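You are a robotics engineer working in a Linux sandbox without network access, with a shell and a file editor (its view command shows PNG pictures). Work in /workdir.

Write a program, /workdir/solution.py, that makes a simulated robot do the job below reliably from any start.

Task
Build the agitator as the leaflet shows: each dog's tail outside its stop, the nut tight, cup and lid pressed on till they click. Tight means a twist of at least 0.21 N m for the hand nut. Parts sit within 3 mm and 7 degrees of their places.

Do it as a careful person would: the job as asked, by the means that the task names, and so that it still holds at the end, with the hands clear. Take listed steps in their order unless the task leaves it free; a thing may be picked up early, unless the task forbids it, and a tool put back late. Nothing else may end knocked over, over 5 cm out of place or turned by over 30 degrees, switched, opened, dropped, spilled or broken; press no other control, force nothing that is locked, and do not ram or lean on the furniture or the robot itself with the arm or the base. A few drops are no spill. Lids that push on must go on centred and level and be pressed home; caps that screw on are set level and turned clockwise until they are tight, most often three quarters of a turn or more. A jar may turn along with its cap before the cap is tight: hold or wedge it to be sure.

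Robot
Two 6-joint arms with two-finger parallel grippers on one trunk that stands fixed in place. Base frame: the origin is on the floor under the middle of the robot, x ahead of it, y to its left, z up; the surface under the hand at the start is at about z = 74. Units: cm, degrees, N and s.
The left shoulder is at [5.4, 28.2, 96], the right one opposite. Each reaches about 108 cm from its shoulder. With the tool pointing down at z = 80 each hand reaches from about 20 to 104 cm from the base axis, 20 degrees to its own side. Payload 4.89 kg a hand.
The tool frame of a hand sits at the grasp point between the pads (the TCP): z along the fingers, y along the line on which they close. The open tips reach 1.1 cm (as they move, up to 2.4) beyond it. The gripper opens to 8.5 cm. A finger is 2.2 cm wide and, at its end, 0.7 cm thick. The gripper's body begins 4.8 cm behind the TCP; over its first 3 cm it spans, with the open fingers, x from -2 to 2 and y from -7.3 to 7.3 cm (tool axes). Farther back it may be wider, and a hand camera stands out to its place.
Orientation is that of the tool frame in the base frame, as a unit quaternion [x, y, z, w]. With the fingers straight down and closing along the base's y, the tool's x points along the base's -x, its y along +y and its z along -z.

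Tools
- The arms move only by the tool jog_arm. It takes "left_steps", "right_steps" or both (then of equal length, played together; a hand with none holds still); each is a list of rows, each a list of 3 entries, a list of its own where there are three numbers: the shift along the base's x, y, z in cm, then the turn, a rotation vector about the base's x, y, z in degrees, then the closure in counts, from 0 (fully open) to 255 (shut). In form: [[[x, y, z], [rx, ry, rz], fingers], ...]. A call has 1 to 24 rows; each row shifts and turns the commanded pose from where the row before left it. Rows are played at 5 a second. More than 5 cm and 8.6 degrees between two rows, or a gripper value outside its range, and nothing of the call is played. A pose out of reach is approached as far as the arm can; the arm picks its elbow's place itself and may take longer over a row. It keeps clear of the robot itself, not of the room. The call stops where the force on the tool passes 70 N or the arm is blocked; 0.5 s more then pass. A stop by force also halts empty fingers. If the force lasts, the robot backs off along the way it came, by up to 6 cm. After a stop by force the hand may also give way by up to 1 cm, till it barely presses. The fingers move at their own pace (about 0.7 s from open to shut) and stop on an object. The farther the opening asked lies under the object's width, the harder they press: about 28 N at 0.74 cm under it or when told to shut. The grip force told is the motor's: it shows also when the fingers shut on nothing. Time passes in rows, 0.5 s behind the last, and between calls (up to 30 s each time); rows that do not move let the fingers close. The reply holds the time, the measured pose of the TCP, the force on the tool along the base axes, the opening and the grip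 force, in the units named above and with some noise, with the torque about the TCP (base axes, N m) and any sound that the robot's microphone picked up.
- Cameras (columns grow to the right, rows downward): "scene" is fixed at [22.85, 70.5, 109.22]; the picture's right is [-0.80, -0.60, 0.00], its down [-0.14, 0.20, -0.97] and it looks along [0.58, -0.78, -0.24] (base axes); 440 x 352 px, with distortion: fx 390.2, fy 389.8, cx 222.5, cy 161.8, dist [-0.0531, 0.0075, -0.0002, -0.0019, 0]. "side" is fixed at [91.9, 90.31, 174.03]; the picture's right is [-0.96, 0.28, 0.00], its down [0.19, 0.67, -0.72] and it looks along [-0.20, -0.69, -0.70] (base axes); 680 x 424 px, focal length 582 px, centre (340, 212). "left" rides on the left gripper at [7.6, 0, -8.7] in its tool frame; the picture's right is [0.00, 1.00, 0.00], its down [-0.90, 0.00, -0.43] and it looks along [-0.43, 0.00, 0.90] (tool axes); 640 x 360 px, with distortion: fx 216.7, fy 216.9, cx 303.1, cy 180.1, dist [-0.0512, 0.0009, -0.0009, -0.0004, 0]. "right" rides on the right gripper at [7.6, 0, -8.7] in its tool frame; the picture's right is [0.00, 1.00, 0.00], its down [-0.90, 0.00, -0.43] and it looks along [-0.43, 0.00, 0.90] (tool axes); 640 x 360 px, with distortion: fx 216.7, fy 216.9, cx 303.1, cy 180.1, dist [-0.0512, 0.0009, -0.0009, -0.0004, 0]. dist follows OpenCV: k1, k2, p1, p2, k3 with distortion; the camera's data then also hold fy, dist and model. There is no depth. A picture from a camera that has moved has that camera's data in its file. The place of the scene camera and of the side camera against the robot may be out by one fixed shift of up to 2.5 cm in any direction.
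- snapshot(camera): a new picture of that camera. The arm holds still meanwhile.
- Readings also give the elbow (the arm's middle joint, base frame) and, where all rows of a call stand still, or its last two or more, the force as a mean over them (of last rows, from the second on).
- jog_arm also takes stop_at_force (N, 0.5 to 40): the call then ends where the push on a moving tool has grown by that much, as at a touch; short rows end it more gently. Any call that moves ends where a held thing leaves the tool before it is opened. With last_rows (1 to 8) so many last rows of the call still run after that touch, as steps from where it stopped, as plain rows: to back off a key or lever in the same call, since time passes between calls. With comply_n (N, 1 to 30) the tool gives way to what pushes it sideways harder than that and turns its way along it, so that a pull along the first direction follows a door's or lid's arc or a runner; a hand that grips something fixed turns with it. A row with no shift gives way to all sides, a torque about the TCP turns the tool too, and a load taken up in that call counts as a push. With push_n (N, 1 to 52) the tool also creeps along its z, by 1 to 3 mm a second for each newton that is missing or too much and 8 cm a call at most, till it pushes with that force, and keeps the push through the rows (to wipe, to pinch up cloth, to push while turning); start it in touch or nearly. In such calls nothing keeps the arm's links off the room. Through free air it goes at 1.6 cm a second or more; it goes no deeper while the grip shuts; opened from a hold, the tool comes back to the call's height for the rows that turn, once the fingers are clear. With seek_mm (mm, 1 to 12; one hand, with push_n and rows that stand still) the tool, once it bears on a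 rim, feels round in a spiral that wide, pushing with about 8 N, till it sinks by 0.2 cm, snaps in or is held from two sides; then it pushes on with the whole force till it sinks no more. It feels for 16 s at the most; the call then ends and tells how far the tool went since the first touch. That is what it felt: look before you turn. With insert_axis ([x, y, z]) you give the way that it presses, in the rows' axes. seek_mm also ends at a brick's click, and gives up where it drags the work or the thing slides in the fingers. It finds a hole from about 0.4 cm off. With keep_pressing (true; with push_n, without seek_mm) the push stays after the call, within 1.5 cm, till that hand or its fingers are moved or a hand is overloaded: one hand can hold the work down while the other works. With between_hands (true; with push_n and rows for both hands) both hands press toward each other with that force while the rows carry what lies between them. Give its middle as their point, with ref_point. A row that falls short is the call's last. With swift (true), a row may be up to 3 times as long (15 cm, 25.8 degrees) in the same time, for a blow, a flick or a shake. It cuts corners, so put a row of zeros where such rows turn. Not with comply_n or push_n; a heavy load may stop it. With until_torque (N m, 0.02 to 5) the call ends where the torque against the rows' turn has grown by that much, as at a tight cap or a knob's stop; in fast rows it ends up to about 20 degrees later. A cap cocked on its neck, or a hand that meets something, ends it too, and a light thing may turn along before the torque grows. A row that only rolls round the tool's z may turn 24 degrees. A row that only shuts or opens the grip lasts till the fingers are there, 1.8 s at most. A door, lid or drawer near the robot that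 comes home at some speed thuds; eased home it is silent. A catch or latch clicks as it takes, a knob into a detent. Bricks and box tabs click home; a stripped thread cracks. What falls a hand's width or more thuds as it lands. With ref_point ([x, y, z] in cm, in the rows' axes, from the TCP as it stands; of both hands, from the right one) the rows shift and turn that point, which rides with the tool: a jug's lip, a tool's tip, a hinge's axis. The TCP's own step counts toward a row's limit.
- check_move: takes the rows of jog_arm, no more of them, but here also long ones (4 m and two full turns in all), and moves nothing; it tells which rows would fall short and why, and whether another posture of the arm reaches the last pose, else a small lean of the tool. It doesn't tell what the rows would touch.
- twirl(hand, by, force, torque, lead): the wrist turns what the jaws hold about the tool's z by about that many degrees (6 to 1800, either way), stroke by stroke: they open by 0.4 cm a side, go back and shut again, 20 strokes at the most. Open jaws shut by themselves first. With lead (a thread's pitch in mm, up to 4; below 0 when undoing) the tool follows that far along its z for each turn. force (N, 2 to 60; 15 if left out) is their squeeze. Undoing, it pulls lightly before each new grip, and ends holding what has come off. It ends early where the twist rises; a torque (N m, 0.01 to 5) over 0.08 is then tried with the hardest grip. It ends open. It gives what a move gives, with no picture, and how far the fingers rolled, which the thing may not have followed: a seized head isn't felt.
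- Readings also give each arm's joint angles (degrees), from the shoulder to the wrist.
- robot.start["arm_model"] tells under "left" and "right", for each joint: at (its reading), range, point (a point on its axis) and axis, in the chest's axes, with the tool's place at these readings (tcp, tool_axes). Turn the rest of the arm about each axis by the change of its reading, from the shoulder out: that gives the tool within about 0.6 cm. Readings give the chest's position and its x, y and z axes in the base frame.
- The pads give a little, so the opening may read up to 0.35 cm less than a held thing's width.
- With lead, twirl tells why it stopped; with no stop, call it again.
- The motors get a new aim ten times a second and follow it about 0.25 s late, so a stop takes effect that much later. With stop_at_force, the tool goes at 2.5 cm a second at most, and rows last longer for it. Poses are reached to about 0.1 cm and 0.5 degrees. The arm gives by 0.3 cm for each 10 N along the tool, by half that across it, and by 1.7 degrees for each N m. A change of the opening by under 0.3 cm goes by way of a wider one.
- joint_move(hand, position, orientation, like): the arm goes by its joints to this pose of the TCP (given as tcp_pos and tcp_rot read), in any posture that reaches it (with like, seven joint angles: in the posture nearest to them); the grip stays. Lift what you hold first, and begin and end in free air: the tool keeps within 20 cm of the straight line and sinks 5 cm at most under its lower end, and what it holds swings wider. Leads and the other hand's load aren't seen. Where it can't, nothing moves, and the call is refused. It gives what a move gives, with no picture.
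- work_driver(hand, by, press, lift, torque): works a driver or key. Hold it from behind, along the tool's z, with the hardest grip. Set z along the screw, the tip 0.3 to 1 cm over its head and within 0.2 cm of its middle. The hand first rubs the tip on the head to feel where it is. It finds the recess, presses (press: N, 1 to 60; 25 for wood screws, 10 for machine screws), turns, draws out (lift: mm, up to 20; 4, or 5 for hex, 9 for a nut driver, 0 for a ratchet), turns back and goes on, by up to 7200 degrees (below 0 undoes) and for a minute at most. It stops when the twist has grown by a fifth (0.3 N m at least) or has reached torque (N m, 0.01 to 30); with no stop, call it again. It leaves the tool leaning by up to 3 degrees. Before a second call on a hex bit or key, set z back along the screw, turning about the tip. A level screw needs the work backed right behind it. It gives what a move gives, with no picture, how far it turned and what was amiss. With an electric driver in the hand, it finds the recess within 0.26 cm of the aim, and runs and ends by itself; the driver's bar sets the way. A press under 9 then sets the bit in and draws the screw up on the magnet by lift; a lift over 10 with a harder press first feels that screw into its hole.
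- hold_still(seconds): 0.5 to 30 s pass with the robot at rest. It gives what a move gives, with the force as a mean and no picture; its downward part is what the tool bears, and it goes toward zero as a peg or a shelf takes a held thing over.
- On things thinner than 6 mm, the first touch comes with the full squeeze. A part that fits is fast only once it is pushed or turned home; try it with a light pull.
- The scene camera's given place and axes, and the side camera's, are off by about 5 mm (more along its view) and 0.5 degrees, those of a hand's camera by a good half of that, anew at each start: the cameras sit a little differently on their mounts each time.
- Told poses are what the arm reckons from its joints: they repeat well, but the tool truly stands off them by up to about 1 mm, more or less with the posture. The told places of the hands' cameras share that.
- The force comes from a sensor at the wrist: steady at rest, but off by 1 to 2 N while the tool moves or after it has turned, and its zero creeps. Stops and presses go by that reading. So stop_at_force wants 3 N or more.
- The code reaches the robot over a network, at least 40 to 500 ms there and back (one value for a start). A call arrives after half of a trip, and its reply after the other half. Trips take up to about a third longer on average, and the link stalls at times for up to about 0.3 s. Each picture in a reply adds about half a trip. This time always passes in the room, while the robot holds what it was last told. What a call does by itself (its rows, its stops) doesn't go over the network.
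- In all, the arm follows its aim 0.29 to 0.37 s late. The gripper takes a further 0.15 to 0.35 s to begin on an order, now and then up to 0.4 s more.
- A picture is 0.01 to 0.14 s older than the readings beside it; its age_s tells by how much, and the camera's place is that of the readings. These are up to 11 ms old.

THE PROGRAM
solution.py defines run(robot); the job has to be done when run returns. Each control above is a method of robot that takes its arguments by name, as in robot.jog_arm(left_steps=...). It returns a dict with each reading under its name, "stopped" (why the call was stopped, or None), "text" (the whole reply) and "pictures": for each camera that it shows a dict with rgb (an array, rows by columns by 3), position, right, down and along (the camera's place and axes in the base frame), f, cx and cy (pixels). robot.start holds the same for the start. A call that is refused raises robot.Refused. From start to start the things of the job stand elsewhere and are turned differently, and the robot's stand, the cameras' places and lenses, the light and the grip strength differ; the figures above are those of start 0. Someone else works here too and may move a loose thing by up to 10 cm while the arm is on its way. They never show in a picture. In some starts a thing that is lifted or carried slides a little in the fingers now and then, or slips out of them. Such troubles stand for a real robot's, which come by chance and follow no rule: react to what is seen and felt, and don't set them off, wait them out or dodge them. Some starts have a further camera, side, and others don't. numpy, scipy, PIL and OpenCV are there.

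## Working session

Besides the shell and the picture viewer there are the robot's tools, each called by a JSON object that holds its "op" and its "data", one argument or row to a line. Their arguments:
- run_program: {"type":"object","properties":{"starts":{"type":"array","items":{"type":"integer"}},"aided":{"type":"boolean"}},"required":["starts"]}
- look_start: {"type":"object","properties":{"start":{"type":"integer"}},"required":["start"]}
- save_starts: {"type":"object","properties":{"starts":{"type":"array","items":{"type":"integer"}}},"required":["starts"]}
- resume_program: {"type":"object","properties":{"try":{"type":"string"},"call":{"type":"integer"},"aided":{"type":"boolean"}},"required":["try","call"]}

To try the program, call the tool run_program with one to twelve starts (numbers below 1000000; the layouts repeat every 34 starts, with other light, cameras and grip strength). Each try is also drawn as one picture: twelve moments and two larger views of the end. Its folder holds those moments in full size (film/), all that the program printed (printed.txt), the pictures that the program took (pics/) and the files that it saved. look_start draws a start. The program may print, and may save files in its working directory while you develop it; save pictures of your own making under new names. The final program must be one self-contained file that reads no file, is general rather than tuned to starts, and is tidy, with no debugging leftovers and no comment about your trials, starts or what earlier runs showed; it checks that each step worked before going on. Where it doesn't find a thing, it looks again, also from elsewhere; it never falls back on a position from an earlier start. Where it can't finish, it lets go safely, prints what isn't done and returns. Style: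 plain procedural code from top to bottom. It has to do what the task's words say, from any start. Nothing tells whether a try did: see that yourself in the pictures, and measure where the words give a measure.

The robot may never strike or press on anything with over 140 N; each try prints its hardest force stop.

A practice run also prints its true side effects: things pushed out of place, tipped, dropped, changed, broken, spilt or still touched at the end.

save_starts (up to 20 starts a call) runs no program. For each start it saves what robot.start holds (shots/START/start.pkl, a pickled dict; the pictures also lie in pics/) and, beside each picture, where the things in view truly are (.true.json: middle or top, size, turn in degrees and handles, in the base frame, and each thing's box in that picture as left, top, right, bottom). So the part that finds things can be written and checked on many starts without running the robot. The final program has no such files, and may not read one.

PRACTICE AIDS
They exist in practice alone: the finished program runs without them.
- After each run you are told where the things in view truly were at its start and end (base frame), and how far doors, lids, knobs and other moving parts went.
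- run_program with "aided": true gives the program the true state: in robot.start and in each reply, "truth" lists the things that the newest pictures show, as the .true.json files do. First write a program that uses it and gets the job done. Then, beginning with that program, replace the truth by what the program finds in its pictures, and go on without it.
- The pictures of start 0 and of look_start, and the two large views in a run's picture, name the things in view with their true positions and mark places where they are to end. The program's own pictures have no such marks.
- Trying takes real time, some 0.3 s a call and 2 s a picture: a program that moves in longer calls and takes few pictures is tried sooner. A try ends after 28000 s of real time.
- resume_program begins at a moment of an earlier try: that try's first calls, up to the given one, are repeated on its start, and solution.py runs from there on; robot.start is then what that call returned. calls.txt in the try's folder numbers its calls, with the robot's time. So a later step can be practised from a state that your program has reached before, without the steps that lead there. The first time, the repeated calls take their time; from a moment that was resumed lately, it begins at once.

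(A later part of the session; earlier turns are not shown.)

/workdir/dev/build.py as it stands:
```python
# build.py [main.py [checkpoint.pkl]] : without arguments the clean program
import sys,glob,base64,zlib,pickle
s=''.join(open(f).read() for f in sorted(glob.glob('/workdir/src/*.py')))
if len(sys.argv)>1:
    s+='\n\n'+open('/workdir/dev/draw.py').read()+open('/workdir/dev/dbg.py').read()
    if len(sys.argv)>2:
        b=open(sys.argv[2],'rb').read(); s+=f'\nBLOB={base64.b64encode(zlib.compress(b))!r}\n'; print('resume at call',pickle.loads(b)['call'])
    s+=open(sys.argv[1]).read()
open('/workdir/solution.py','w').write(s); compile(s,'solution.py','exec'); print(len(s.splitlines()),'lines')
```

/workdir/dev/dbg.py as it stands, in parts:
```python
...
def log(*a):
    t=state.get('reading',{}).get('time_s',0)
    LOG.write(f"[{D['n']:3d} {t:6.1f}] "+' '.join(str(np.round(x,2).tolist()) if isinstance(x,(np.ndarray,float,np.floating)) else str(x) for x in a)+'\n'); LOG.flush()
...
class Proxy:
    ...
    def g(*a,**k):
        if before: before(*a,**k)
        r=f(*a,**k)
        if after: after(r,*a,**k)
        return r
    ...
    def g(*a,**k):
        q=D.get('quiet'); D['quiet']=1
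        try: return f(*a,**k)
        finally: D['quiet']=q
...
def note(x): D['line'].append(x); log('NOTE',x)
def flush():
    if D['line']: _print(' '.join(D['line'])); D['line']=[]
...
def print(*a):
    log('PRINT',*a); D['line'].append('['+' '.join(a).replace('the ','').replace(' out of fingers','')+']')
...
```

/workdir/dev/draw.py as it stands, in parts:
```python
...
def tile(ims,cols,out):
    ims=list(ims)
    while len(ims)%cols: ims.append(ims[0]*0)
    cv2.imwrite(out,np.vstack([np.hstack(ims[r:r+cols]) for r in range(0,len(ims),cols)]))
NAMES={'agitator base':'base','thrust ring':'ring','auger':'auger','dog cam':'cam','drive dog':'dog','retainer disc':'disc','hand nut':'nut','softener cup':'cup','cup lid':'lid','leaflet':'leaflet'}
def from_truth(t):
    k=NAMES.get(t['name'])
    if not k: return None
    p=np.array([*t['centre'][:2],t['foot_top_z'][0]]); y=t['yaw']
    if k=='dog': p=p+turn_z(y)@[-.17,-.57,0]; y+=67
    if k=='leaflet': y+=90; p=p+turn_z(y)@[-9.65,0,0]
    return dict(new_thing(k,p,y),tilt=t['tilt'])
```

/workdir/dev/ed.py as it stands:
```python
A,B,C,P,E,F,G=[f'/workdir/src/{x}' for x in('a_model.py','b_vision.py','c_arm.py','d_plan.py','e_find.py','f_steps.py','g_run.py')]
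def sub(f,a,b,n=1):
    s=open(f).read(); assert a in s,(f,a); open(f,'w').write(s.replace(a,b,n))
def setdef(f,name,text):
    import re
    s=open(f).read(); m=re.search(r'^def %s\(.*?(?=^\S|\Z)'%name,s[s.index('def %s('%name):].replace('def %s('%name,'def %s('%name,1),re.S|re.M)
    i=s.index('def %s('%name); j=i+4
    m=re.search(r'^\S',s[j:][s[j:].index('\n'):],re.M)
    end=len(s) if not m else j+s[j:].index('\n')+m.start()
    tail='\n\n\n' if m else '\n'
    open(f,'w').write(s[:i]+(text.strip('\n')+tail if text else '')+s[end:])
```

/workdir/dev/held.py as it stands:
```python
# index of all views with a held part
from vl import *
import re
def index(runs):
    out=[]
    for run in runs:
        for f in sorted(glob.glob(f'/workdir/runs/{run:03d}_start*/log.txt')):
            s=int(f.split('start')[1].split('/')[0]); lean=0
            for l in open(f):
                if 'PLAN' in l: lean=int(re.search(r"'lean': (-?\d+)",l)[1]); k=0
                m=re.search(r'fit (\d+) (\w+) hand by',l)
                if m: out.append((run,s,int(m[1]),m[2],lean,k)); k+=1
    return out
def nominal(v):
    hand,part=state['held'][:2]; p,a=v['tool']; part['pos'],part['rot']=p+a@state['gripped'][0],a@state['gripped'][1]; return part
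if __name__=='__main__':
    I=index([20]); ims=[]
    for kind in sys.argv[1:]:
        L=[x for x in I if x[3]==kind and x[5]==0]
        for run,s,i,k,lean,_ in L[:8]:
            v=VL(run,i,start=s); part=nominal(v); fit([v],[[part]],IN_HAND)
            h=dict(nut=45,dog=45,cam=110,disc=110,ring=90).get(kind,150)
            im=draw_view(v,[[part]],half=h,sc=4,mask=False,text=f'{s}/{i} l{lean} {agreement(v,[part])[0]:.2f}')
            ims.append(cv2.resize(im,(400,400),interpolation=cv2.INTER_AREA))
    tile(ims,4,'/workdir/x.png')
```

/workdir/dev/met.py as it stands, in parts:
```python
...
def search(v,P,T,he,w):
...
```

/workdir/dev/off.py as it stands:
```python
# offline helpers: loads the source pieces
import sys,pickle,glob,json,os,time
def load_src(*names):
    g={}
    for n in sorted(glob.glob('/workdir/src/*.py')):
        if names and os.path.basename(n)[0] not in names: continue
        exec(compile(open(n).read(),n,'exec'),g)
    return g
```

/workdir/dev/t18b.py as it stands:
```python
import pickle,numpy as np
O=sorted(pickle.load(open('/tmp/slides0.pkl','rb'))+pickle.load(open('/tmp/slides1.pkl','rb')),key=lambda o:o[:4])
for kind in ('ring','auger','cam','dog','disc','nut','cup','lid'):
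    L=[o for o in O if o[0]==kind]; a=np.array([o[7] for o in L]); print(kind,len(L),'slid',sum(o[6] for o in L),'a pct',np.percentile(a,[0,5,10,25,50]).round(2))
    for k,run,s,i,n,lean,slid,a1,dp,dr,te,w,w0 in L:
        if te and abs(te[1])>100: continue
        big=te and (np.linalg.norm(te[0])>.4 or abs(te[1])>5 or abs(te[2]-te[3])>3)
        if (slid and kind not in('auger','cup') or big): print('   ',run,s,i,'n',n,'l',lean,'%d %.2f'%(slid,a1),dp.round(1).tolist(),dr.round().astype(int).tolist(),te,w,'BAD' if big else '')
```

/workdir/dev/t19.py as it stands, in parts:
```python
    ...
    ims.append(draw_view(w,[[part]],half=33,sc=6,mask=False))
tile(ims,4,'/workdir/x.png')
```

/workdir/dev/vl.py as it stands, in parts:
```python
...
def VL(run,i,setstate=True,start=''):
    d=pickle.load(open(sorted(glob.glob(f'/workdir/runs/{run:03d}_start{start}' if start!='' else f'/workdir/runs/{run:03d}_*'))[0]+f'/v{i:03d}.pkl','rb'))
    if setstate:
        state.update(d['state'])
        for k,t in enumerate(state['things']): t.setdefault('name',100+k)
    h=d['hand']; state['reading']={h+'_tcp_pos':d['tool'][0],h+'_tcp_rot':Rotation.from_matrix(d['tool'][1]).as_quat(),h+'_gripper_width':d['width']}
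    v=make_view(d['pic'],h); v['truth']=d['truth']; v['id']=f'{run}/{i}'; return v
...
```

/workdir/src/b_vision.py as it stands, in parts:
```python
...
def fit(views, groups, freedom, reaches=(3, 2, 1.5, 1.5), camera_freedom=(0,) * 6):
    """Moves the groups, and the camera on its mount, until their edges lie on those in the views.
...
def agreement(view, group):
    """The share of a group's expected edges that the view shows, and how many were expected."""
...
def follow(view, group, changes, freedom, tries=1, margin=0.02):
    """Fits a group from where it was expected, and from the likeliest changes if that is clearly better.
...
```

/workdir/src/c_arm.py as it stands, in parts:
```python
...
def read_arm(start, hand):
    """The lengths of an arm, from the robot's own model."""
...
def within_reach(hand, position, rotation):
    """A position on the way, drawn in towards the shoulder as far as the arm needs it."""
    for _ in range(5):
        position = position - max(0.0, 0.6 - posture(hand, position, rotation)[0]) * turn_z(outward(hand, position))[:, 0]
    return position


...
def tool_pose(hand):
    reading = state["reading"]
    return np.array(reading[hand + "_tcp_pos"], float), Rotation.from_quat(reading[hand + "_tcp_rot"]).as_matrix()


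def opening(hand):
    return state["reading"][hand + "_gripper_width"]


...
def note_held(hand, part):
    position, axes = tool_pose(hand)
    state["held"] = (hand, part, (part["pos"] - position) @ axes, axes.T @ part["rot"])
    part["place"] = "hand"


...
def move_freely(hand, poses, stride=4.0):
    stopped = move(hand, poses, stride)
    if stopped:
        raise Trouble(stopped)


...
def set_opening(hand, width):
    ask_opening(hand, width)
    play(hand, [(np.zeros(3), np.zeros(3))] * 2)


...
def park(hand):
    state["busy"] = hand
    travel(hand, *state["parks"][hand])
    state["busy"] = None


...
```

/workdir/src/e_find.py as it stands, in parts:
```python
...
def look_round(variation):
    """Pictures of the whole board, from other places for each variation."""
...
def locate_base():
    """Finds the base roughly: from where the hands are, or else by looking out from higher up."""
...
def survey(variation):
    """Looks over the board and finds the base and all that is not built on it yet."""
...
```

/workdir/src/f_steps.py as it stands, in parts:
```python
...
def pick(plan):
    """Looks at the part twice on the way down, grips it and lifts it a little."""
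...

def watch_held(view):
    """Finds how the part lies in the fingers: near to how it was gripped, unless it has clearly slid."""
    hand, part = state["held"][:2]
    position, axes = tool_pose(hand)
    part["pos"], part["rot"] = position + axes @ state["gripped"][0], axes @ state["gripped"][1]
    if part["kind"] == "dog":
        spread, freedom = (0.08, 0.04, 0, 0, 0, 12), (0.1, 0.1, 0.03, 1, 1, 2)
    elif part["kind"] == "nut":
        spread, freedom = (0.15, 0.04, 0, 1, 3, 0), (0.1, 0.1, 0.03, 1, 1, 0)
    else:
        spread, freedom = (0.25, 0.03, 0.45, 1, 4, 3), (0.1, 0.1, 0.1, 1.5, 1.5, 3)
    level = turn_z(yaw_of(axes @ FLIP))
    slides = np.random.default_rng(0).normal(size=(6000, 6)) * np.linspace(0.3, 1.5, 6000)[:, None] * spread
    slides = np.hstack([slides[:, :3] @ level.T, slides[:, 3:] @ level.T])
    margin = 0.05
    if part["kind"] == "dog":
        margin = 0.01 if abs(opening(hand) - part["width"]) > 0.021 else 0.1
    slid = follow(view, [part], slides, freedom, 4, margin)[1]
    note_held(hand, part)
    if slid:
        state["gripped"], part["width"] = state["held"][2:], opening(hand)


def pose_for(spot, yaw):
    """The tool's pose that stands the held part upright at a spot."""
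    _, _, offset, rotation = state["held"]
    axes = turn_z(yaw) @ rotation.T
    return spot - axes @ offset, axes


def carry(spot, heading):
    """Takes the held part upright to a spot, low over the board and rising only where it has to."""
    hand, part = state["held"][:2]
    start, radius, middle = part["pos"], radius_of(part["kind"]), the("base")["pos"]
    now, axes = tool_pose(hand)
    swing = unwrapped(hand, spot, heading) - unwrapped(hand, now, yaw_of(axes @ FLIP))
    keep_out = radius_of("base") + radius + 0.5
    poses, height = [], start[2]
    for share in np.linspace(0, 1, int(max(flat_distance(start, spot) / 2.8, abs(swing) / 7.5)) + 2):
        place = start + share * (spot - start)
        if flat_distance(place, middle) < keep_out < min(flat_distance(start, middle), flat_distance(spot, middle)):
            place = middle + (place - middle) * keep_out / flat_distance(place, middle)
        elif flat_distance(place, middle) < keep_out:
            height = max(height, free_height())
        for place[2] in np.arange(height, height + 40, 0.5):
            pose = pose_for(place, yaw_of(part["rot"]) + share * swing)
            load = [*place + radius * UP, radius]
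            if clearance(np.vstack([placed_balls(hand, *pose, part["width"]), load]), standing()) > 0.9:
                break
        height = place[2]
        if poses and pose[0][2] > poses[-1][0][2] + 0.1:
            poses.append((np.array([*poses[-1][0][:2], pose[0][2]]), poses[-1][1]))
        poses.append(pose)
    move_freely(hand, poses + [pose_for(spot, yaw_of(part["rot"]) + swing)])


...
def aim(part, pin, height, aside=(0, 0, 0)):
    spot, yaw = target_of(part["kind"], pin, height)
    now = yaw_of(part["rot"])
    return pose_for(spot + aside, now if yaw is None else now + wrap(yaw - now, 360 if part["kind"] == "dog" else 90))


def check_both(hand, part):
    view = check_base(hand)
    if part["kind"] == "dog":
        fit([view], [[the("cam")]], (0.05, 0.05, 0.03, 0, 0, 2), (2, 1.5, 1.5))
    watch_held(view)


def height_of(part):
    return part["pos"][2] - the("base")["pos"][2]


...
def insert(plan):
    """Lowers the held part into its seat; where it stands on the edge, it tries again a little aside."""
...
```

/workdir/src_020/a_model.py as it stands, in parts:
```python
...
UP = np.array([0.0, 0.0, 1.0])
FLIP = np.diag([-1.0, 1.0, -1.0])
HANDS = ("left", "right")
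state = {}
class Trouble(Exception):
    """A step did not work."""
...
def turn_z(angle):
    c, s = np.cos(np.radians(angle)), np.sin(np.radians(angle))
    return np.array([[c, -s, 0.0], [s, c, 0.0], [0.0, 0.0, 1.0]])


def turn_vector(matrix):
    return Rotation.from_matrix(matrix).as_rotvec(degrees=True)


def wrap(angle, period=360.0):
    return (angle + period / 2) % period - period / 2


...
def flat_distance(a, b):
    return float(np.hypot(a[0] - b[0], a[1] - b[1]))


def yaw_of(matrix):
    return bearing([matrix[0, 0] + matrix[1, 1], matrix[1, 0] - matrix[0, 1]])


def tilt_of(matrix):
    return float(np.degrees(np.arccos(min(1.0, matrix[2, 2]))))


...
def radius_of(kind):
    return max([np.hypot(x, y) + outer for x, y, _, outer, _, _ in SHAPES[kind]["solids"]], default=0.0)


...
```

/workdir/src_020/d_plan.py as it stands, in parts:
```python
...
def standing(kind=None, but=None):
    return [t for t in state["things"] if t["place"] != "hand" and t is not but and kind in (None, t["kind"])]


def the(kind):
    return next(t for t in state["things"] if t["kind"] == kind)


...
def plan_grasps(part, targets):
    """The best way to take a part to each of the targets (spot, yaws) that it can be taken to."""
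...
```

```bash
cd /workdir; cat > dev/t18.py <<'EOF'
from held import *
I=index([19,20]); part_i=int(sys.argv[1]); out=[]; t0=time.time(); K=sys.argv[2:]
I=[x for x in I if (not K or x[3] in K) and (x[0]+x[1])%2==part_i]
for run,s,i,k,lean,n in I:
    try: v=VL(run,i,start=s)
    except Exception as e: continue
    if not state.get('held'): continue
    if n==0: w0=v['width']
    part=nominal(v); p0=part['pos'].copy(); r0=part['rot'].copy(); axes=v['tool'][1]; part['width']=w0
    state['reading']={v['hand']+'_tcp_pos':v['tool'][0],v['hand']+'_tcp_rot':Rotation.from_matrix(axes).as_quat(),v['hand']+'_gripper_width':v['width']}
    T=[x for x in (from_truth(t) for t in v['truth'] or []) if x and x['kind']==k]
    T=min(T,key=lambda x:np.linalg.norm(x['pos']-p0)) if T else None
    g0=state['gripped']; watch_held(v); slid=state['gripped'] is not g0; g=part; a1=agreement(v,[g])[0]
    dp=(g['pos']+g['rot']@g['grip']-p0-r0@g['grip'])@axes; dr=turn_vector(g['rot']@r0.T)@axes
    te=None if T is None else ((T['pos']-g['pos']).round(1).tolist(),round(wrap(yaw_of(T['rot'])-yaw_of(g['rot']))) if k=='dog' else 0,T['tilt'],round(tilt_of(g['rot'])))
    out.append((k,run,s,i,n,lean,slid,a1,dp,dr,te,v['width'],w0))
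pickle.dump(out,open(f'/tmp/slides{part_i}.pkl','wb')); print((time.time()-t0)/len(out))
EOF
sed -i 's/    L=\[o for o in O if o\[0\]==kind\]; a=/    L=[o for o in O if o[0]==kind]\n    if not L: continue\n    a=/; s/te,w,.BAD/te,w0,w,\x27BAD/' dev/t18b.py
cd dev; cat vl.py | head -20; (python t18.py 0 dog & python t18.py 1 dog; wait); python t18b.py | cut -c1-150 | head -60
```

```text
# loads saved views for offline work
import sys; sys.path.insert(0,'/workdir/dev')
from off import *
G=load_src(); exec(open('/workdir/dev/draw.py').read(),G); globals().update(G)
def VL(run,i,setstate=True,start=''):
    d=pickle.load(open(sorted(glob.glob(f'/workdir/runs/{run:03d}_start{start}' if start!='' else f'/workdir/runs/{run:03d}_*'))[0]+f'/v{i:03d}.pkl','rb'))
    if setstate:
        state.update(d['state'])
        for k,t in enumerate(state['things']): t.setdefault('name',100+k)
    h=d['hand']; state['reading']={h+'_tcp_pos':d['tool'][0],h+'_tcp_rot':Rotation.from_matrix(d['tool'][1]).as_quat(),h+'_gripper_width':d['width']}
    v=make_view(d['pic'],h); v['truth']=d['truth']; v['id']=f'{run}/{i}'; return v
def desc(t): return f"{t['kind']} {t['pos'].round(2)} tilt {turn_vector(t['rot']@turn_z(-yaw_of(t['rot'])))[:2].round(1)} yaw {yaw_of(t['rot']):.1f}"
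0.13429363790925566
0.1348701852266906
dog 326 slid 18 a pct [0.22 0.36 0.41 0.51 0.65]
    19 1 95 n 1 l 20 1 0.65 [-0.1, 0.1, 0.0] [-5, 0, -15] ([-0.1, 0.0, -0.3], 6, 12, 1) 2.35 2.27 BAD
    19 1 96 n 2 l 20 1 0.61 [-0.1, 0.0, 0.0] [-8, 1, -14] ([-0.1, -0.1, -0.2], 5, 4, 10) 2.35 2.27 BAD
    19 1 97 n 3 l 20 1 0.47 [-0.1, 0.1, 0.0] [-4, 0, -8] ([-0.1, -0.1, -0.2], 12, 4, 7) 2.35 2.27 BAD
    19 5 91 n 5 l 5 1 0.46 [-0.1, -0.1, 0.0] [0, 0, 2] ([-0.2, -0.1, 0.2], 0, 0, 0) 2.4 2.35 
    19 5 92 n 6 l 5 1 0.46 [-0.1, -0.1, 0.0] [0, 0, 2] ([-0.2, -0.1, 0.2], 1, 0, 0) 2.4 2.35 
    19 5 154 n 5 l 5 1 0.44 [-0.1, -0.1, 0.0] [0, 0, 3] ([-0.1, -0.1, 0.0], 2, 1, 0) 2.4 2.35 
    19 5 155 n 6 l 5 1 0.51 [-0.1, -0.2, 0.0] [0, 0, 1] ([-0.1, -0.2, 0.0], 0, 1, 0) 2.4 2.35 
    19 18 40 n 1 l 30 1 0.65 [-0.3, 0.2, 0.2] [-1, 0, -3] ([-0.4, 0.1, 0.0], 11, 4, 1) 2.35 2.32 BAD
    19 18 41 n 2 l 30 1 0.63 [-0.3, 0.2, 0.2] [-1, 0, -3] ([-0.4, -0.0, 0.0], 11, 4, 0) 2.35 2.32 BAD
    19 18 42 n 3 l 30 1 0.62 [-0.3, 0.2, 0.2] [-2, 0, -4] ([-0.4, 0.1, -0.0], 10, 3, 1) 2.35 2.32 BAD
    19 18 43 n 4 l 30 1 0.63 [-0.3, 0.2, 0.2] [-2, 0, -4] ([-0.4, 0.0, -0.0], 10, 3, 1) 2.35 2.32 BAD
    19 18 91 n 1 l 30 1 0.57 [0.0, 0.1, -0.0] [6, 0, 11] ([-0.1, -0.1, -0.1], 29, 0, 0) 1.16 1.11 BAD
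    19 18 92 n 2 l 30 1 0.81 [0.0, 0.1, -0.0] [5, 0, 9] ([-0.1, -0.1, 0.0], 27, 0, 0) 1.16 1.11 BAD
    19 19 57 n 0 l 20 0 0.84 [-0.1, 0.1, 0.0] [0, 0, 0] ([-0.3, -0.2, 0.3], -1, 0, 0) 2.36 2.36 BAD
    19 19 59 n 2 l 20 0 0.68 [-0.0, 0.1, 0.0] [0, 0, 0] ([-0.2, -0.2, 0.3], -1, 0, 0) 2.36 2.36 BAD
    20 3 73 n 6 l 20 1 0.63 [-0.0, -0.0, 0.0] [-1, 0, -3] ([-0.1, 0.1, 0.0], -5, 1, 0) 2.4 2.35 
    20 14 69 n 1 l 10 1 0.46 [0.3, 0.0, -0.0] [-3, -1, -19] ([-0.1, -0.2, 0.0], -2, 6, 1) 2.37 2.3 BAD
    20 14 70 n 2 l 10 1 0.51 [0.4, 0.1, -0.0] [-3, -1, -20] ([-0.1, -0.0, -0.0], -3, 4, 1) 2.37 2.3 
    20 32 41 n 1 l 5 1 0.59 [-0.3, 0.0, 0.0] [-1, 0, -8] ([-0.1, -0.0, 0.2], 5, 2, 0) 2.37 2.3 
    20 32 42 n 2 l 5 1 0.64 [-0.3, -0.0, 0.0] [-1, 0, -10] ([-0.2, 0.0, 0.3], 4, 2, 4) 2.37 2.3 
```

```bash
cd /workdir; cat > dev/wid.py <<'EOF'
# opening history while a part is held
import re,glob,sys,itertools
for f in sorted(g for a in sys.argv[2:] for g in glob.glob(f'/workdir/runs/{a}*/log.txt')):
    out=[]; cur=None; kind=None
    for l in open(f):
        m=re.search(r'NOTE \| \d+:(\w+)',l)
        if m: kind=m[1]
        m=re.search(r'jog_arm \w \d+ .*? (\d+) (\{.*\})? ?->.* w ([\d.]+) ',l)
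        if m and kind==sys.argv[1]:
            if m[1]=='255' and float(m[3])>0.1:
                if cur is None: cur=[]; out.append(cur)
                cur.append(float(m[3]))
            else: cur=None
    print(f.split('/')[-2],' | '.join(' '.join(f'{k}x{len(list(g))}' for k,g in itertools.groupby(c)) for c in out))
EOF
python dev/wid.py dog 019 020 | cut -c1-260
```

```text
019_start1 2.35x2 | 2.35x8 | 1.15x12 | 1.12x5 | 2.4x24 | 2.35x2 2.27x26
019_start14 2.37x8 | 2.37x8 | 2.37x11 | 2.37x9
019_start18 2.35x2 2.32x38 | 2.35x2 | 2.35x2 | 1.16x2 1.11x15 | 1.11x5 | 2.35x63 | 2.35x72 | 2.35x60 | 2.4x2
019_start19 2.36x12 | 2.36x22 | 1.12x4 | 2.36x28 | 2.4x5 2.36x8
019_start24 2.35x11 | 2.35x9 | 2.35x7 | 2.35x9
019_start32 
019_start5 2.35x9 | 2.4x13 | 2.35x67 | 2.4x37 2.35x36 | 2.35x58 | 2.35x70 | 2.4x4 2.35x64 | 2.35x69 | 2.35x80 | 2.35x67
019_start8 2.37x11 | 2.37x8 | 1.17x9 | 2.37x9
020_start1 2.35x7 | 1.15x2 | 2.35x7 | 1.15x4 | 2.35x13
020_start10 2.34x11 | 2.34x10 | 2.34x32 | 2.34x12
020_start11 2.35x7 | 2.35x12 | 2.35x74 | 2.35x11 | 1.15x11
020_start12 2.36x32 | 1.12x4 | 2.36x16 | 2.36x9 | 1.12x4 | 2.4x8
020_start14 2.37x8 | 2.37x9 | 2.37x2 2.3x6 | 2.37x12
020_start18 2.35x13 | 2.35x30 | 1.16x12 | 1.11x4 | 2.35x8
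020_start2 2.34x8 | 2.34x9 | 2.34x15 | 2.34x8
020_start3 2.35x10 | 2.35x7 | 2.4x27 2.35x27 | 1.15x28
020_start32 2.37x2 2.3x7 | 2.37x11 | 2.37x11 | 2.37x14
020_start5 2.35x11 | 2.4x18 | 2.4x23 | 2.35x8
020_start6 2.35x13 | 2.35x12 | 1.15x8 | 2.35x13
020_start9 2.35x2 | 2.35x2 | 2.35x12 | 2.35x2 | 2.35x8 | 1.16x5 | 2.35x14
```

```bash
cd /workdir; cat > /tmp/e1.py <<'EOF'
import sys; sys.path.insert(0,'/workdir/dev')
from ed import *
setdef(F,'watch_held','''
def watch_held(view):
    """Finds how the part lies in the fingers: near to how it was gripped, unless it has clearly slid."""
    hand, part = state["held"][:2]
    position, axes = tool_pose(hand)
    part["pos"], part["rot"] = position + axes @ state["gripped"][0], axes @ state["gripped"][1]
    if part["kind"] == "dog":
        fit([view], [[part]], (0.1, 0.1, 0.03, 1, 1, 2))
        note_held(hand, part)
        return
    if part["kind"] == "nut":
        spread, freedom = (0.15, 0.04, 0, 1, 3, 0), (0.1, 0.1, 0.03, 1, 1, 0)
    else:
        spread, freedom = (0.25, 0.03, 0.45, 1, 4, 3), (0.1, 0.1, 0.1, 1.5, 1.5, 3)
    level = turn_z(yaw_of(axes @ FLIP))
    slides = np.random.default_rng(0).normal(size=(6000, 6)) * np.linspace(0.3, 1.5, 6000)[:, None] * spread
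    slid = follow(view, [part], np.hstack([slides[:, :3] @ level.T, slides[:, 3:] @ level.T]), freedom, 4, 0.05)[1]
    note_held(hand, part)
    if slid:
        state["gripped"] = state["held"][2:]
''')
sub(F,'''    check_both(hand, part)
    move_freely(hand, [aim(part, pin, height_of(part))], 1.0)''','''    if kind == "dog" and abs(opening(hand) - part["width"]) > 0.021:
        raise Trouble("the dog has turned in the fingers")
    check_both(hand, part)
    move_freely(hand, [aim(part, pin, height_of(part))], 1.0)''')
sub(F,'''            pose = pose_for(place, yaw_of(part["rot"]) + share * swing)
            load = [*place + radius * UP, radius]
''','''            position, rotation = pose_for(place, yaw_of(part["rot"]) + share * swing)
            pose = within_reach(hand, position, rotation), rotation
            load = [*place + pose[0] - position + radius * UP, radius]
''')
EOF
python /tmp/e1.py; cat > dev/x2.py <<'EOF'

def run(robot):
    import zlib
    state.update(robot=Proxy(robot), reading=robot.start, heard="", held=None, busy=None, hands=[], things=[], balls={},
                 measured=False, board=75.0, closure={hand: 0 for hand in HANDS},
                 camera_error={hand: np.zeros(6) for hand in HANDS},
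                 arms={hand: read_arm(robot.start, hand) for hand in HANDS})
    D['truth']=robot.start.get('truth')
    rng=np.random.default_rng(zlib.crc32(robot.start['pictures']['left']['rgb'].tobytes()))
    locate_base()
    for hand in HANDS: park(hand)
    survey(0)
    for kind in ['dog']*4+['nut','disc','cam','ring','lid','cup','auger']:
        try:
            parts=[p for p in standing(kind) if p['place']=='table']
            if not parts: continue
            part=parts[0]; mid=the('base')['pos']; out=(part['pos']-mid)*[1,1,0]; out/=np.linalg.norm(out)
            R=radius_of('base')+radius_of(kind)+1
            if rng.random()<0.55: r,h=R,rng.uniform(4,25.5)
            else: r,h=rng.uniform(3+radius_of(kind),R),25.5
            spot=mid+r*out+h*UP
            plans=plan_grasps(part,{0:(spot,np.arange(0,360,30))})
            if not plans: state['things'].remove(part) if 0 else None; part['place']='skip'; note(f'{kind} noplan'); continue
            pick(plans[0]); carry(spot,plans[0]['put'])
            state['held']=None; set_opening(plans[0]['hand'],opening(plans[0]['hand'])+0.6)
            state['things']=[t for t in state['things'] if t is not part]
            note(f'DROP {kind} r{r:.0f} h{h:.0f}'); log('DROP',kind,r,h,spot)
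        except Trouble as t:
            print(kind,str(t)); part['place']='skip'; state['held']=None
    for k in (0,1):
        vs=look_round(k)
    park(state['busy']); flush()
EOF
python dev/build.py dev/x2.py; cat dev/draw.py | head -40
```

```text
1691 lines
def draw_view(view,groups,half=None,sc=3,mask=True,text=''):
    img=view['lens']['rgb'][:,:,::-1].astype(np.float32)
    us=[project(view,visible_edges(view,g)[0]) for g in groups]
    allu=np.vstack(us+[np.zeros((0,2))])
    x0,y0,w,h=0,0,640,360
    if half and len(allu):
        c=(allu.max(0)+allu.min(0))/2; x0=int(np.clip(c[0]-half,0,640-2*half)); y0=int(np.clip(c[1]-half,0,360-2*half)); w=h=2*half
    elif half: w=h=2*half
    img=img[y0:y0+h,x0:x0+w]; img=(255*np.clip(img/np.percentile(img,99.5),0,1)**.7).astype(np.uint8)
    img=cv2.resize(img,None,fx=sc,fy=sc,interpolation=cv2.INTER_CUBIC)
    if mask:
        m=cv2.resize(view['free'][y0:y0+h,x0:x0+w].astype(np.uint8),None,fx=sc,fy=sc,interpolation=cv2.INTER_NEAREST)
        cv2.drawContours(img,cv2.findContours(m,cv2.RETR_LIST,cv2.CHAIN_APPROX_SIMPLE)[0],-1,(0,160,160),1)
    for k,u in enumerate(us):
        for a in (u-[x0,y0]+.5)*sc-.5: cv2.circle(img,(int(round(a[0])),int(round(a[1]))),1,[(0,0,255),(0,255,0),(255,0,255)][k%3],-1)
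    cv2.putText(img,text,(3,14),0,0.5,(0,255,255),1)
    return img
def tile(ims,cols,out):
    ims=list(ims)
    while len(ims)%cols: ims.append(ims[0]*0)
    cv2.imwrite(out,np.vstack([np.hstack(ims[r:r+cols]) for r in range(0,len(ims),cols)]))
NAMES={'agitator base':'base','thrust ring':'ring','auger':'auger','dog cam':'cam','drive dog':'dog','retainer disc':'disc','hand nut':'nut','softener cup':'cup','cup lid':'lid','leaflet':'leaflet'}
def from_truth(t):
    k=NAMES.get(t['name'])
    if not k: return None
    p=np.array([*t['centre'][:2],t['foot_top_z'][0]]); y=t['yaw']
    if k=='dog': p=p+turn_z(y)@[-.17,-.57,0]; y+=67
    if k=='leaflet': y+=90; p=p+turn_z(y)@[-9.65,0,0]
    return dict(new_thing(k,p,y),tilt=t['tilt'])
```

{"op": "run_program", "data": {
  "starts": [0,2,4,7,13,15],
  "aided": true
}}

```text
start 0: the program ran to its end; ended at 378 s after 208 calls; force stops 0; side effects: none; picture: runs/022_start0/film.png
truly, at the start (base frame, cm): agitator base middle [82.8, -3.6, 86.8], turned -92.0 degrees; thrust ring middle [72.4, 15.2, 75.3], turned -92.0 degrees; auger middle [93.0, 27.3, 79.7], turned -91.0 degrees; dog cam middle [71.8, -27.4, 75.7], turned 166.0 degrees; drive dog middle [65.7, -33.7, 75.8], turned 94.0 degrees; drive dog middle [72.5, -41.2, 75.8], turned -54.0 degrees; drive dog middle [69.5, -34.5, 75.8], turned -10.0 degrees; drive dog middle [83.0, -47.0, 75.8], turned 165.0 degrees; retainer disc middle [71.1, 25.0, 76.0], turned 134.0 degrees; hand nut middle [72.1, 36.0, 75.7], turned 169.0 degrees; softener cup middle [86.3, -24.6, 79.1], turned 174.0 degrees; cup lid middle [84.9, -36.8, 76.1], turned 0.0 degrees
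truly, at the end (base frame, cm): agitator base middle [82.8, -3.6, 86.8], turned -92.0 degrees; thrust ring middle [69.9, 10.7, 75.3], turned 62.0 degrees; auger middle [94.6, 19.0, 79.4], turned -12.0 degrees; dog cam middle [75.7, -18.3, 75.7], turned 174.0 degrees; drive dog middle [80.1, -18.6, 75.5], turned 75.0 degrees; drive dog middle [76.9, -13.5, 75.5], turned 62.0 degrees; drive dog middle [70.9, -17.0, 75.8], turned -104.0 degrees; drive dog middle [84.1, -18.0, 75.8], turned 114.0 degrees; retainer disc middle [79.4, 11.0, 76.0], turned 124.0 degrees; hand nut middle [75.8, 6.8, 75.7], turned 120.0 degrees; softener cup middle [82.2, -37.2, 79.7], turned 60.0 degrees; cup lid middle [80.0, -15.7, 76.2], turned 57.0 degrees
S0@4 t-0.11 r0/1 DROP dog r14 h15 r0/1 DROP dog r12 h26 r0/2 DROP dog r14 h8 r0/2 DROP dog r14 h21 l5/2 DROP nut r10 h26 l0/0 DROP disc r12 h26 r0/1 DROP cam r16 h19 l0/0 DROP ring r15 h15 r5/2 DROP lid r16 h26 r10/3 DROP cup r11 h26 l20/8 DROP auger r9 h26

start 2: the program ran to its end; ended at 385 s after 207 calls; force stops 0; side effects: none; picture: runs/022_start2/film.png
truly, at the start (base frame, cm): agitator base middle [78.7, -6.3, 86.8], turned -91.0 degrees; thrust ring middle [79.9, 36.0, 75.3], turned 143.0 degrees; auger middle [78.6, 16.9, 79.7], turned 37.0 degrees; dog cam middle [69.6, -29.5, 75.7], turned 37.0 degrees; drive dog middle [59.7, -37.3, 75.8], turned -21.0 degrees; drive dog middle [61.1, -31.4, 75.8], turned 44.0 degrees; drive dog middle [68.1, -37.5, 75.8], turned 136.0 degrees; drive dog middle [89.5, -24.0, 75.8], turned 157.0 degrees; retainer disc middle [64.6, 23.5, 76.0], turned -76.0 degrees; hand nut middle [80.8, 27.1, 75.7], turned -25.0 degrees; softener cup middle [66.4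, -47.5, 79.1], turned 75.0 degrees; cup lid middle [82.6, -43.8, 76.1], turned 11.0 degrees
truly, at the end (base frame, cm): agitator base middle [79.8, -3.9, 86.8], turned -96.0 degrees; thrust ring middle [81.4, 7.9, 75.7], turned 147.0 degrees; auger middle [73.8, 19.3, 79.2], turned 62.0 degrees; dog cam middle [72.9, -17.1, 75.7], turned 9.0 degrees; drive dog middle [68.5, -15.1, 75.2], turned 159.0 degrees; drive dog middle [70.7, -12.5, 75.5], turned -153.0 degrees; drive dog middle [82.0, -16.1, 75.5], turned -17.0 degrees; drive dog middle [90.6, -18.4, 76.0], turned 88.0 degrees; retainer disc middle [71.4, 8.3, 76.0], turned -65.0 degrees; hand nut middle [81.7, 8.0, 75.7], turned 30.0 degrees; softener cup middle [74.1, -32.8, 79.7], turned -19.0 degrees; cup lid middle [81.4, -22.9, 76.1], turned 19.0 degrees
S0@4 t-0.02 r15/6 DROP dog r14 h17 r0/2 DROP dog r14 h10 r0/2 DROP dog r12 h26 r0/1 DROP dog r14 h21 l0/3 DROP nut r14 h14 l0/0 DROP disc r16 h24 r0/1 DROP cam r16 h9 l0/0 DROP ring r15 h19 r0/0 DROP lid r17 h23 r0/0 DROP cup r15 h26 l0/2 DROP auger r14 h26

start 4: the program ran to its end; ended at 396 s after 206 calls; force stops 0; side effects: none; picture: runs/022_start4/film.png
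truly, at the start (base frame, cm): agitator base middle [80.8, 0.5, 86.8], turned -90.0 degrees; thrust ring middle [69.8, 19.1, 75.3], turned -90.0 degrees; auger middle [86.9, 20.8, 79.7], turned 26.0 degrees; dog cam middle [74.6, -23.0, 75.7], turned 34.0 degrees; drive dog middle [63.7, -37.9, 75.8], turned 42.0 degrees; drive dog middle [62.7, -14.9, 75.8], turned -14.0 degrees; drive dog middle [85.8, -30.0, 75.8], turned -122.0 degrees; drive dog middle [68.0, -35.6, 75.8], turned 0.0 degrees; retainer disc middle [87.0, 35.2, 76.0], turned -43.0 degrees; hand nut middle [75.1, 39.0, 75.7], turned -123.0 degrees; softener cup middle [86.7, -20.0, 79.1], turned -90.0 degrees; cup lid middle [80.3, -41.9, 76.1], turned 174.0 degrees
truly, at the end (base frame, cm): agitator base middle [80.8, 0.5, 86.8], turned -90.0 degrees; thrust ring middle [72.4, 13.4, 75.3], turned -111.0 degrees; auger middle [102.4, 34.0, 79.7], turned -88.0 degrees; dog cam middle [76.8, -15.1, 75.7], turned 1.0 degrees; drive dog middle [75.1, -9.7, 75.7], turned 73.0 degrees; drive dog middle [66.1, -13.0, 75.8], turned -74.0 degrees; drive dog middle [88.6, -9.2, 75.5], turned -116.0 degrees; drive dog middle [73.0, -11.1, 75.2], turned 90.0 degrees; retainer disc middle [83.1, 13.0, 76.0], turned -57.0 degrees; hand nut middle [78.4, 6.7, 76.6], turned 99.0 degrees; softener cup middle [86.5, -20.7, 79.7], turned -163.0 degrees; cup lid middle [71.8, -17.4, 76.1], turned -51.0 degrees
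S0@4 t-0.18 r0/3 DROP dog r14 h12 r5/14 DROP dog r6 h26 r0/2 DROP dog r14 h5 r0/2 DROP dog r14 h26 l0/1 DROP nut r8 h26 l5/2 DROP disc r13 h26 r0/1 DROP cam r16 h8 l0/0 DROP ring r10 h26 r0/0 DROP lid r17 h23 r10/4 DROP cup r8 h26 l15/5 DROP auger r14 h26

start 7: the program ran to its end; ended at 364 s after 199 calls; force stops 0; side effects: none; picture: runs/022_start7/film.png
truly, at the start (base frame, cm): agitator base middle [83.8, -1.8, 86.8], turned -90.0 degrees; thrust ring middle [82.5, 36.1, 75.3], turned 147.0 degrees; auger middle [85.8, 23.8, 79.7], turned 93.0 degrees; dog cam middle [72.4, -42.3, 75.7], turned -73.0 degrees; drive dog middle [72.2, -21.7, 75.8], turned 140.0 degrees; drive dog middle [66.0, -20.0, 75.8], turned 9.0 degrees; drive dog middle [83.6, -45.3, 75.8], turned 117.0 degrees; drive dog middle [74.9, -30.8, 75.8], turned -68.0 degrees; retainer disc middle [70.0, 35.6, 76.0], turned -33.0 degrees; hand nut middle [75.7, 24.1, 75.7], turned -176.0 degrees; softener cup middle [89.8, -22.3, 79.1], turned -90.0 degrees; cup lid middle [89.2, -35.3, 76.1], turned -90.0 degrees
truly, at the end (base frame, cm): agitator base middle [83.8, -1.8, 86.8], turned -90.0 degrees; thrust ring middle [83.3, 9.0, 75.8], turned 121.0 degrees; auger middle [85.1, 15.6, 79.8], turned 103.0 degrees; dog cam middle [78.8, -17.6, 75.7], turned -96.0 degrees; drive dog middle [97.9, -8.7, 75.2], turned -169.0 degrees; drive dog middle [71.3, -16.7, 75.8], turned 5.0 degrees; drive dog middle [90.3, -13.7, 75.8], turned 43.0 degrees; drive dog middle [73.9, -35.6, 75.2], turned 9.0 degrees; retainer disc middle [77.2, 18.6, 76.1], turned 26.0 degrees; hand nut middle [79.7, 15.8, 75.7], turned 158.0 degrees; softener cup middle [86.3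, -29.8, 79.7], turned -19.0 degrees; cup lid middle [74.0, -29.7, 76.1], turned -98.0 degrees
S0@4 t-0.07 r0/0 [dog dog is not where it was] r5/2 DROP dog r14 h24 r0/1 DROP dog r14 h21 r5/4 DROP dog r6 h26 l10/4 DROP nut r14 h14 l5/2 DROP disc r11 h26 r0/1 DROP cam r16 h23 l10/3 DROP ring r11 h26 r10/3 DROP lid r13 h26 r15/5 DROP cup r17 h23 l10/4 DROP auger r17 h9

start 13: the program ran to its end; ended at 422 s after 200 calls; force stops 0; side effects: none; picture: runs/022_start13/film.png
truly, at the start (base frame, cm): agitator base middle [81.4, 2.2, 86.8], turned -91.0 degrees; thrust ring middle [70.0, 35.9, 75.3], turned 134.0 degrees; auger middle [92.2, 26.1, 79.7], turned -25.0 degrees; dog cam middle [68.1, -28.9, 75.7], turned -172.0 degrees; drive dog middle [89.5, -27.8, 75.8], turned -29.0 degrees; drive dog middle [63.6, -5.9, 75.8], turned -143.0 degrees; drive dog middle [62.2, -20.1, 75.8], turned 28.0 degrees; drive dog middle [80.0, -30.7, 75.8], turned 126.0 degrees; retainer disc middle [90.1, 37.8, 76.0], turned -12.0 degrees; hand nut middle [79.0, 25.1, 75.7], turned -135.0 degrees; softener cup middle [80.0, -21.9, 79.1], turned 105.0 degrees; cup lid middle [85.9, -40.6, 76.1], turned -97.0 degrees; agitator kit board middle [89.4, 2.1, 74.9], turned -91.0 degrees
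truly, at the end (base frame, cm): agitator base middle [81.4, 2.2, 86.8], turned -91.0 degrees; thrust ring middle [74.8, 16.7, 75.3], turned 142.0 degrees; auger middle [100.2, 18.9, 79.2], turned 0.0 degrees; dog cam middle [74.7, -11.6, 75.7], turned -165.0 degrees; drive dog middle [88.9, -25.1, 75.8], turned -53.0 degrees; drive dog middle [63.5, -3.3, 75.8], turned 179.0 degrees; drive dog middle [64.0, -18.6, 75.5], turned 136.0 degrees; drive dog middle [80.0, -30.7, 75.8], turned 126.0 degrees; retainer disc middle [83.1, 14.8, 76.1], turned -4.0 degrees; hand nut middle [78.2, 14.2, 75.7], turned -156.0 degrees; softener cup middle [80.3, -15.8, 79.7], turned 116.0 degrees; cup lid middle [82.2, -7.9, 77.0], turned -62.0 degrees
S0@4 t-0.09 r10/29 [dog dog slipped] l0/2 DROP dog r12 h26 r0/3 DROP dog r9 h26 l0/0 DROP nut r14 h9 l10/3 DROP disc r16 h18 r0/1 DROP cam r16 h6 l0/1 DROP ring r15 h25 r10/3 DROP lid r9 h26 r0/0 DROP cup r17 h6 l20/6 DROP auger r14 h26

start 15: the program ran to its end; ended at 390 s after 192 calls; force stops 0; side effects: none; picture: runs/022_start15/film.png
truly, at the start (base frame, cm): agitator base middle [85.6, -4.0, 86.8], turned -94.0 degrees; thrust ring middle [89.4, 16.8, 75.3], turned -121.0 degrees; auger middle [95.8, 28.3, 79.7], turned 43.0 degrees; dog cam middle [75.5, -23.9, 75.7], turned 162.0 degrees; drive dog middle [74.5, -42.6, 75.8], turned 167.0 degrees; drive dog middle [80.5, -43.3, 75.8], turned 170.0 degrees; drive dog middle [69.6, -42.1, 75.8], turned -165.0 degrees; drive dog middle [86.0, -45.7, 75.8], turned -176.0 degrees; retainer disc middle [74.1, 23.8, 76.0], turned 122.0 degrees; hand nut middle [80.3, 38.5, 75.7], turned -71.0 degrees; softener cup middle [90.0, -24.9,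 79.1], turned -94.0 degrees; cup lid middle [88.5, -37.8, 76.1], turned -94.0 degrees
truly, at the end (base frame, cm): agitator base middle [85.6, -4.0, 86.8], turned -94.0 degrees; thrust ring middle [87.0, 5.7, 75.9], turned -118.0 degrees; auger middle [91.9, 25.2, 79.4], turned -4.0 degrees; dog cam middle [78.0, -17.6, 75.7], turned 177.0 degrees; drive dog middle [87.2, -18.4, 75.2], turned 142.0 degrees; drive dog middle [82.9, -18.6, 75.2], turned 166.0 degrees; drive dog middle [73.1, -35.0, 75.8], turned -166.0 degrees; drive dog middle [95.8, -19.2, 75.2], turned 19.0 degrees; retainer disc middle [80.7, 9.0, 76.2], turned 118.0 degrees; hand nut middle [83.4, 11.0, 75.7], turned -94.0 degrees; softener cup middle [90.2, -26.3, 79.1], turned -89.0 degrees; cup lid middle [87.7, -18.1, 78.7], turned -68.0 degrees
S0@4 t-0.14 r0/3 [dog dog is not where it was] r10/6 DROP dog r8 h26 r10/6 DROP dog r9 h26 r5/4 DROP dog r14 h22 l10/3 DROP nut r14 h8 l10/3 DROP disc r11 h26 r0/1 DROP cam r15 h26 l20/6 DROP ring r10 h26 r10/3 DROP lid r12 h26 r15/5 [cup cup is not where it was] l25/9 DROP auger r16 h26
```

```bash
cd /workdir/dev; cat > fall.py <<'EOF'
from vl import *
def last_views(run,s,n=24):
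    fs=sorted(glob.glob(f'/workdir/runs/{run:03d}_start{s}/v*.pkl'))[-n:]
    return [VL(run,int(f[-7:-4]),start=s) for f in fs]
def truths(vs):
    T={}
    for v in vs:
        for t in v['truth'] or []:
            if t['name'] in NAMES: T[t['name'],tuple(np.round(t['centre'],0))]=t
    return list(T.values())
if __name__=='__main__':
  for s in (0,2,4,7,13,15):
    vs=last_views(22,s); T=truths(vs); b=[t for t in T if NAMES[t['name']]=='base'][0]
    if s==0: print(T[3])
    print(s,' | '.join(f"{NAMES[t['name']]} r{flat_distance(t['centre'],b['centre']):.0f} t{t['tilt']} z{t['foot_top_z'][0]-74.9:.1f}-{t['foot_top_z'][1]-74.9:.1f}" for t in sorted(T,key=lambda t:t['name']) if NAMES[t['name']] not in('base','leaflet')))
EOF
python fall.py
```

```text
{'name': 'dog cam', 'centre': [75.7, -18.3, 75.7], 'size': [7.6, 7.6, 1.6], 'yaw': 174.0, 'tilt': 0, 'foot_top_z': [74.9, 76.5]}
0 auger r25 t91 z-1.9-10.9 | auger r25 t90 z-1.7-10.6 | lid r12 t176 z-0.4-3.0 | cam r16 t0 z0.0-1.6 | dog r15 t76 z-0.9-2.0 | dog r11 t90 z-0.4-1.5 | dog r18 t180 z0.0-1.8 | dog r14 t0 z0.0-1.8 | dog r12 t90 z-0.4-1.5 | nut r13 t180 z0.0-1.6 | disc r15 t0 z0.0-2.2 | cup r34 t90 z-1.1-10.6 | ring r19 t0 z0.0-0.9
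2 auger r24 t76 z-2.0-10.7 | lid r19 t0 z0.0-2.4 | cam r15 t0 z0.0-1.6 | dog r16 t90 z-0.9-1.6 | dog r13 t90 z-0.3-1.5 | dog r12 t90 z-0.3-1.5 | dog r18 t90 z-0.2-2.5 | nut r12 t2 z0.0-1.7 | disc r15 t0 z0.0-2.2 | cup r29 t90 z-0.7-10.2 | ring r12 t7 z-0.2-1.7
4 auger r40 t180 z0.0-9.7 | lid r20 t179 z-0.1-2.5 | cam r16 t0 z0.0-1.6 | dog r12 t87 z-0.5-2.0 | dog r20 t180 z0.0-1.8 | dog r12 t90 z-0.3-1.5 | dog r14 t90 z-0.9-1.6 | nut r7 t174 z0.7-2.7 | disc r13 t0 z0.0-2.2 | cup r22 t90 z-1.4-10.9 | ring r15 t0 z0.0-0.9
7 auger r17 t1 z0.0-9.8 | lid r30 t180 z0.0-2.4 | cam r17 t0 z0.0-1.6 | dog r16 t90 z-0.9-1.6 | dog r19 t0 z0.0-1.8 | dog r14 t180 z0.0-1.8 | dog r35 t90 z-0.9-1.6 | nut r18 t180 z0.0-1.6 | disc r21 t173 z-0.4-2.8 | cup r28 t90 z-1.7-11.2 | ring r11 t9 z-0.2-1.9
13 auger r25 t75 z-1.9-10.6 | lid r10 t13 z-0.5-4.8 | cam r15 t0 z0.0-1.6 | dog r28 t0 z0.0-1.8 | dog r19 t180 z0.0-1.8 | dog r27 t90 z-0.3-1.5 | dog r33 t0 z0.0-1.8 | nut r12 t0 z0.0-1.6 | disc r13 t9 z-0.5-2.9 | cup r18 t7 z-0.2-9.8 | ring r16 t0 z0.0-0.9
15 auger r30 t88 z-2.2-11.1 | lid r14 t44 z-1.0-8.5 | cam r16 t0 z0.0-1.6 | dog r14 t90 z-0.9-1.6 | dog r15 t90 z-0.9-1.6 | dog r33 t0 z0.0-1.8 | dog r18 t90 z-0.9-1.6 | nut r15 t0 z0.0-1.6 | disc r14 t18 z-1.1-3.8 | cup r23 t0 z0.0-8.5 | ring r10 t8 z0.1-2.0
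```

```bash
cd /workdir; python - <<'EOF'
import cv2,glob,numpy as np
for s in (0,):
    im=cv2.imread(f'runs/022_start{s}/film.png'); print(im.shape)
print(sorted(glob.glob('runs/022_start0/film/*')))
EOF
```

```text
(1000, 1280, 3)
['runs/022_start0/film/00_0s.png', 'runs/022_start0/film/01_18s.png', 'runs/022_start0/film/02_46s.png', 'runs/022_start0/film/03_83s.png', 'runs/022_start0/film/04_100s.png', 'runs/022_start0/film/05_125s.png', 'runs/022_start0/film/06_152s.png', 'runs/022_start0/film/07_193s.png', 'runs/022_start0/film/08_228s.png', 'runs/022_start0/film/09_270s.png', 'runs/022_start0/film/10_336s.png', 'runs/022_start0/film/11_378s.png']
```

```bash
cd /workdir/dev; cat > t20.py <<'EOF'
from fall import *
ims=[]
for s in (0,2,4,7,13,15):
    vs=last_views(22,s)
    v=vs[7]; im=v['lens']['rgb'][:,:,::-1].astype(np.float32); im=(255*np.clip(im/np.percentile(im,99.5),0,1)**.7).astype(np.uint8); cv2.putText(im,str(s),(5,20),0,.6,(0,255,255)); ims.append(im)
tile(ims,2,'/workdir/x.png')
EOF
python t20.py
```

```text
(no output)
```

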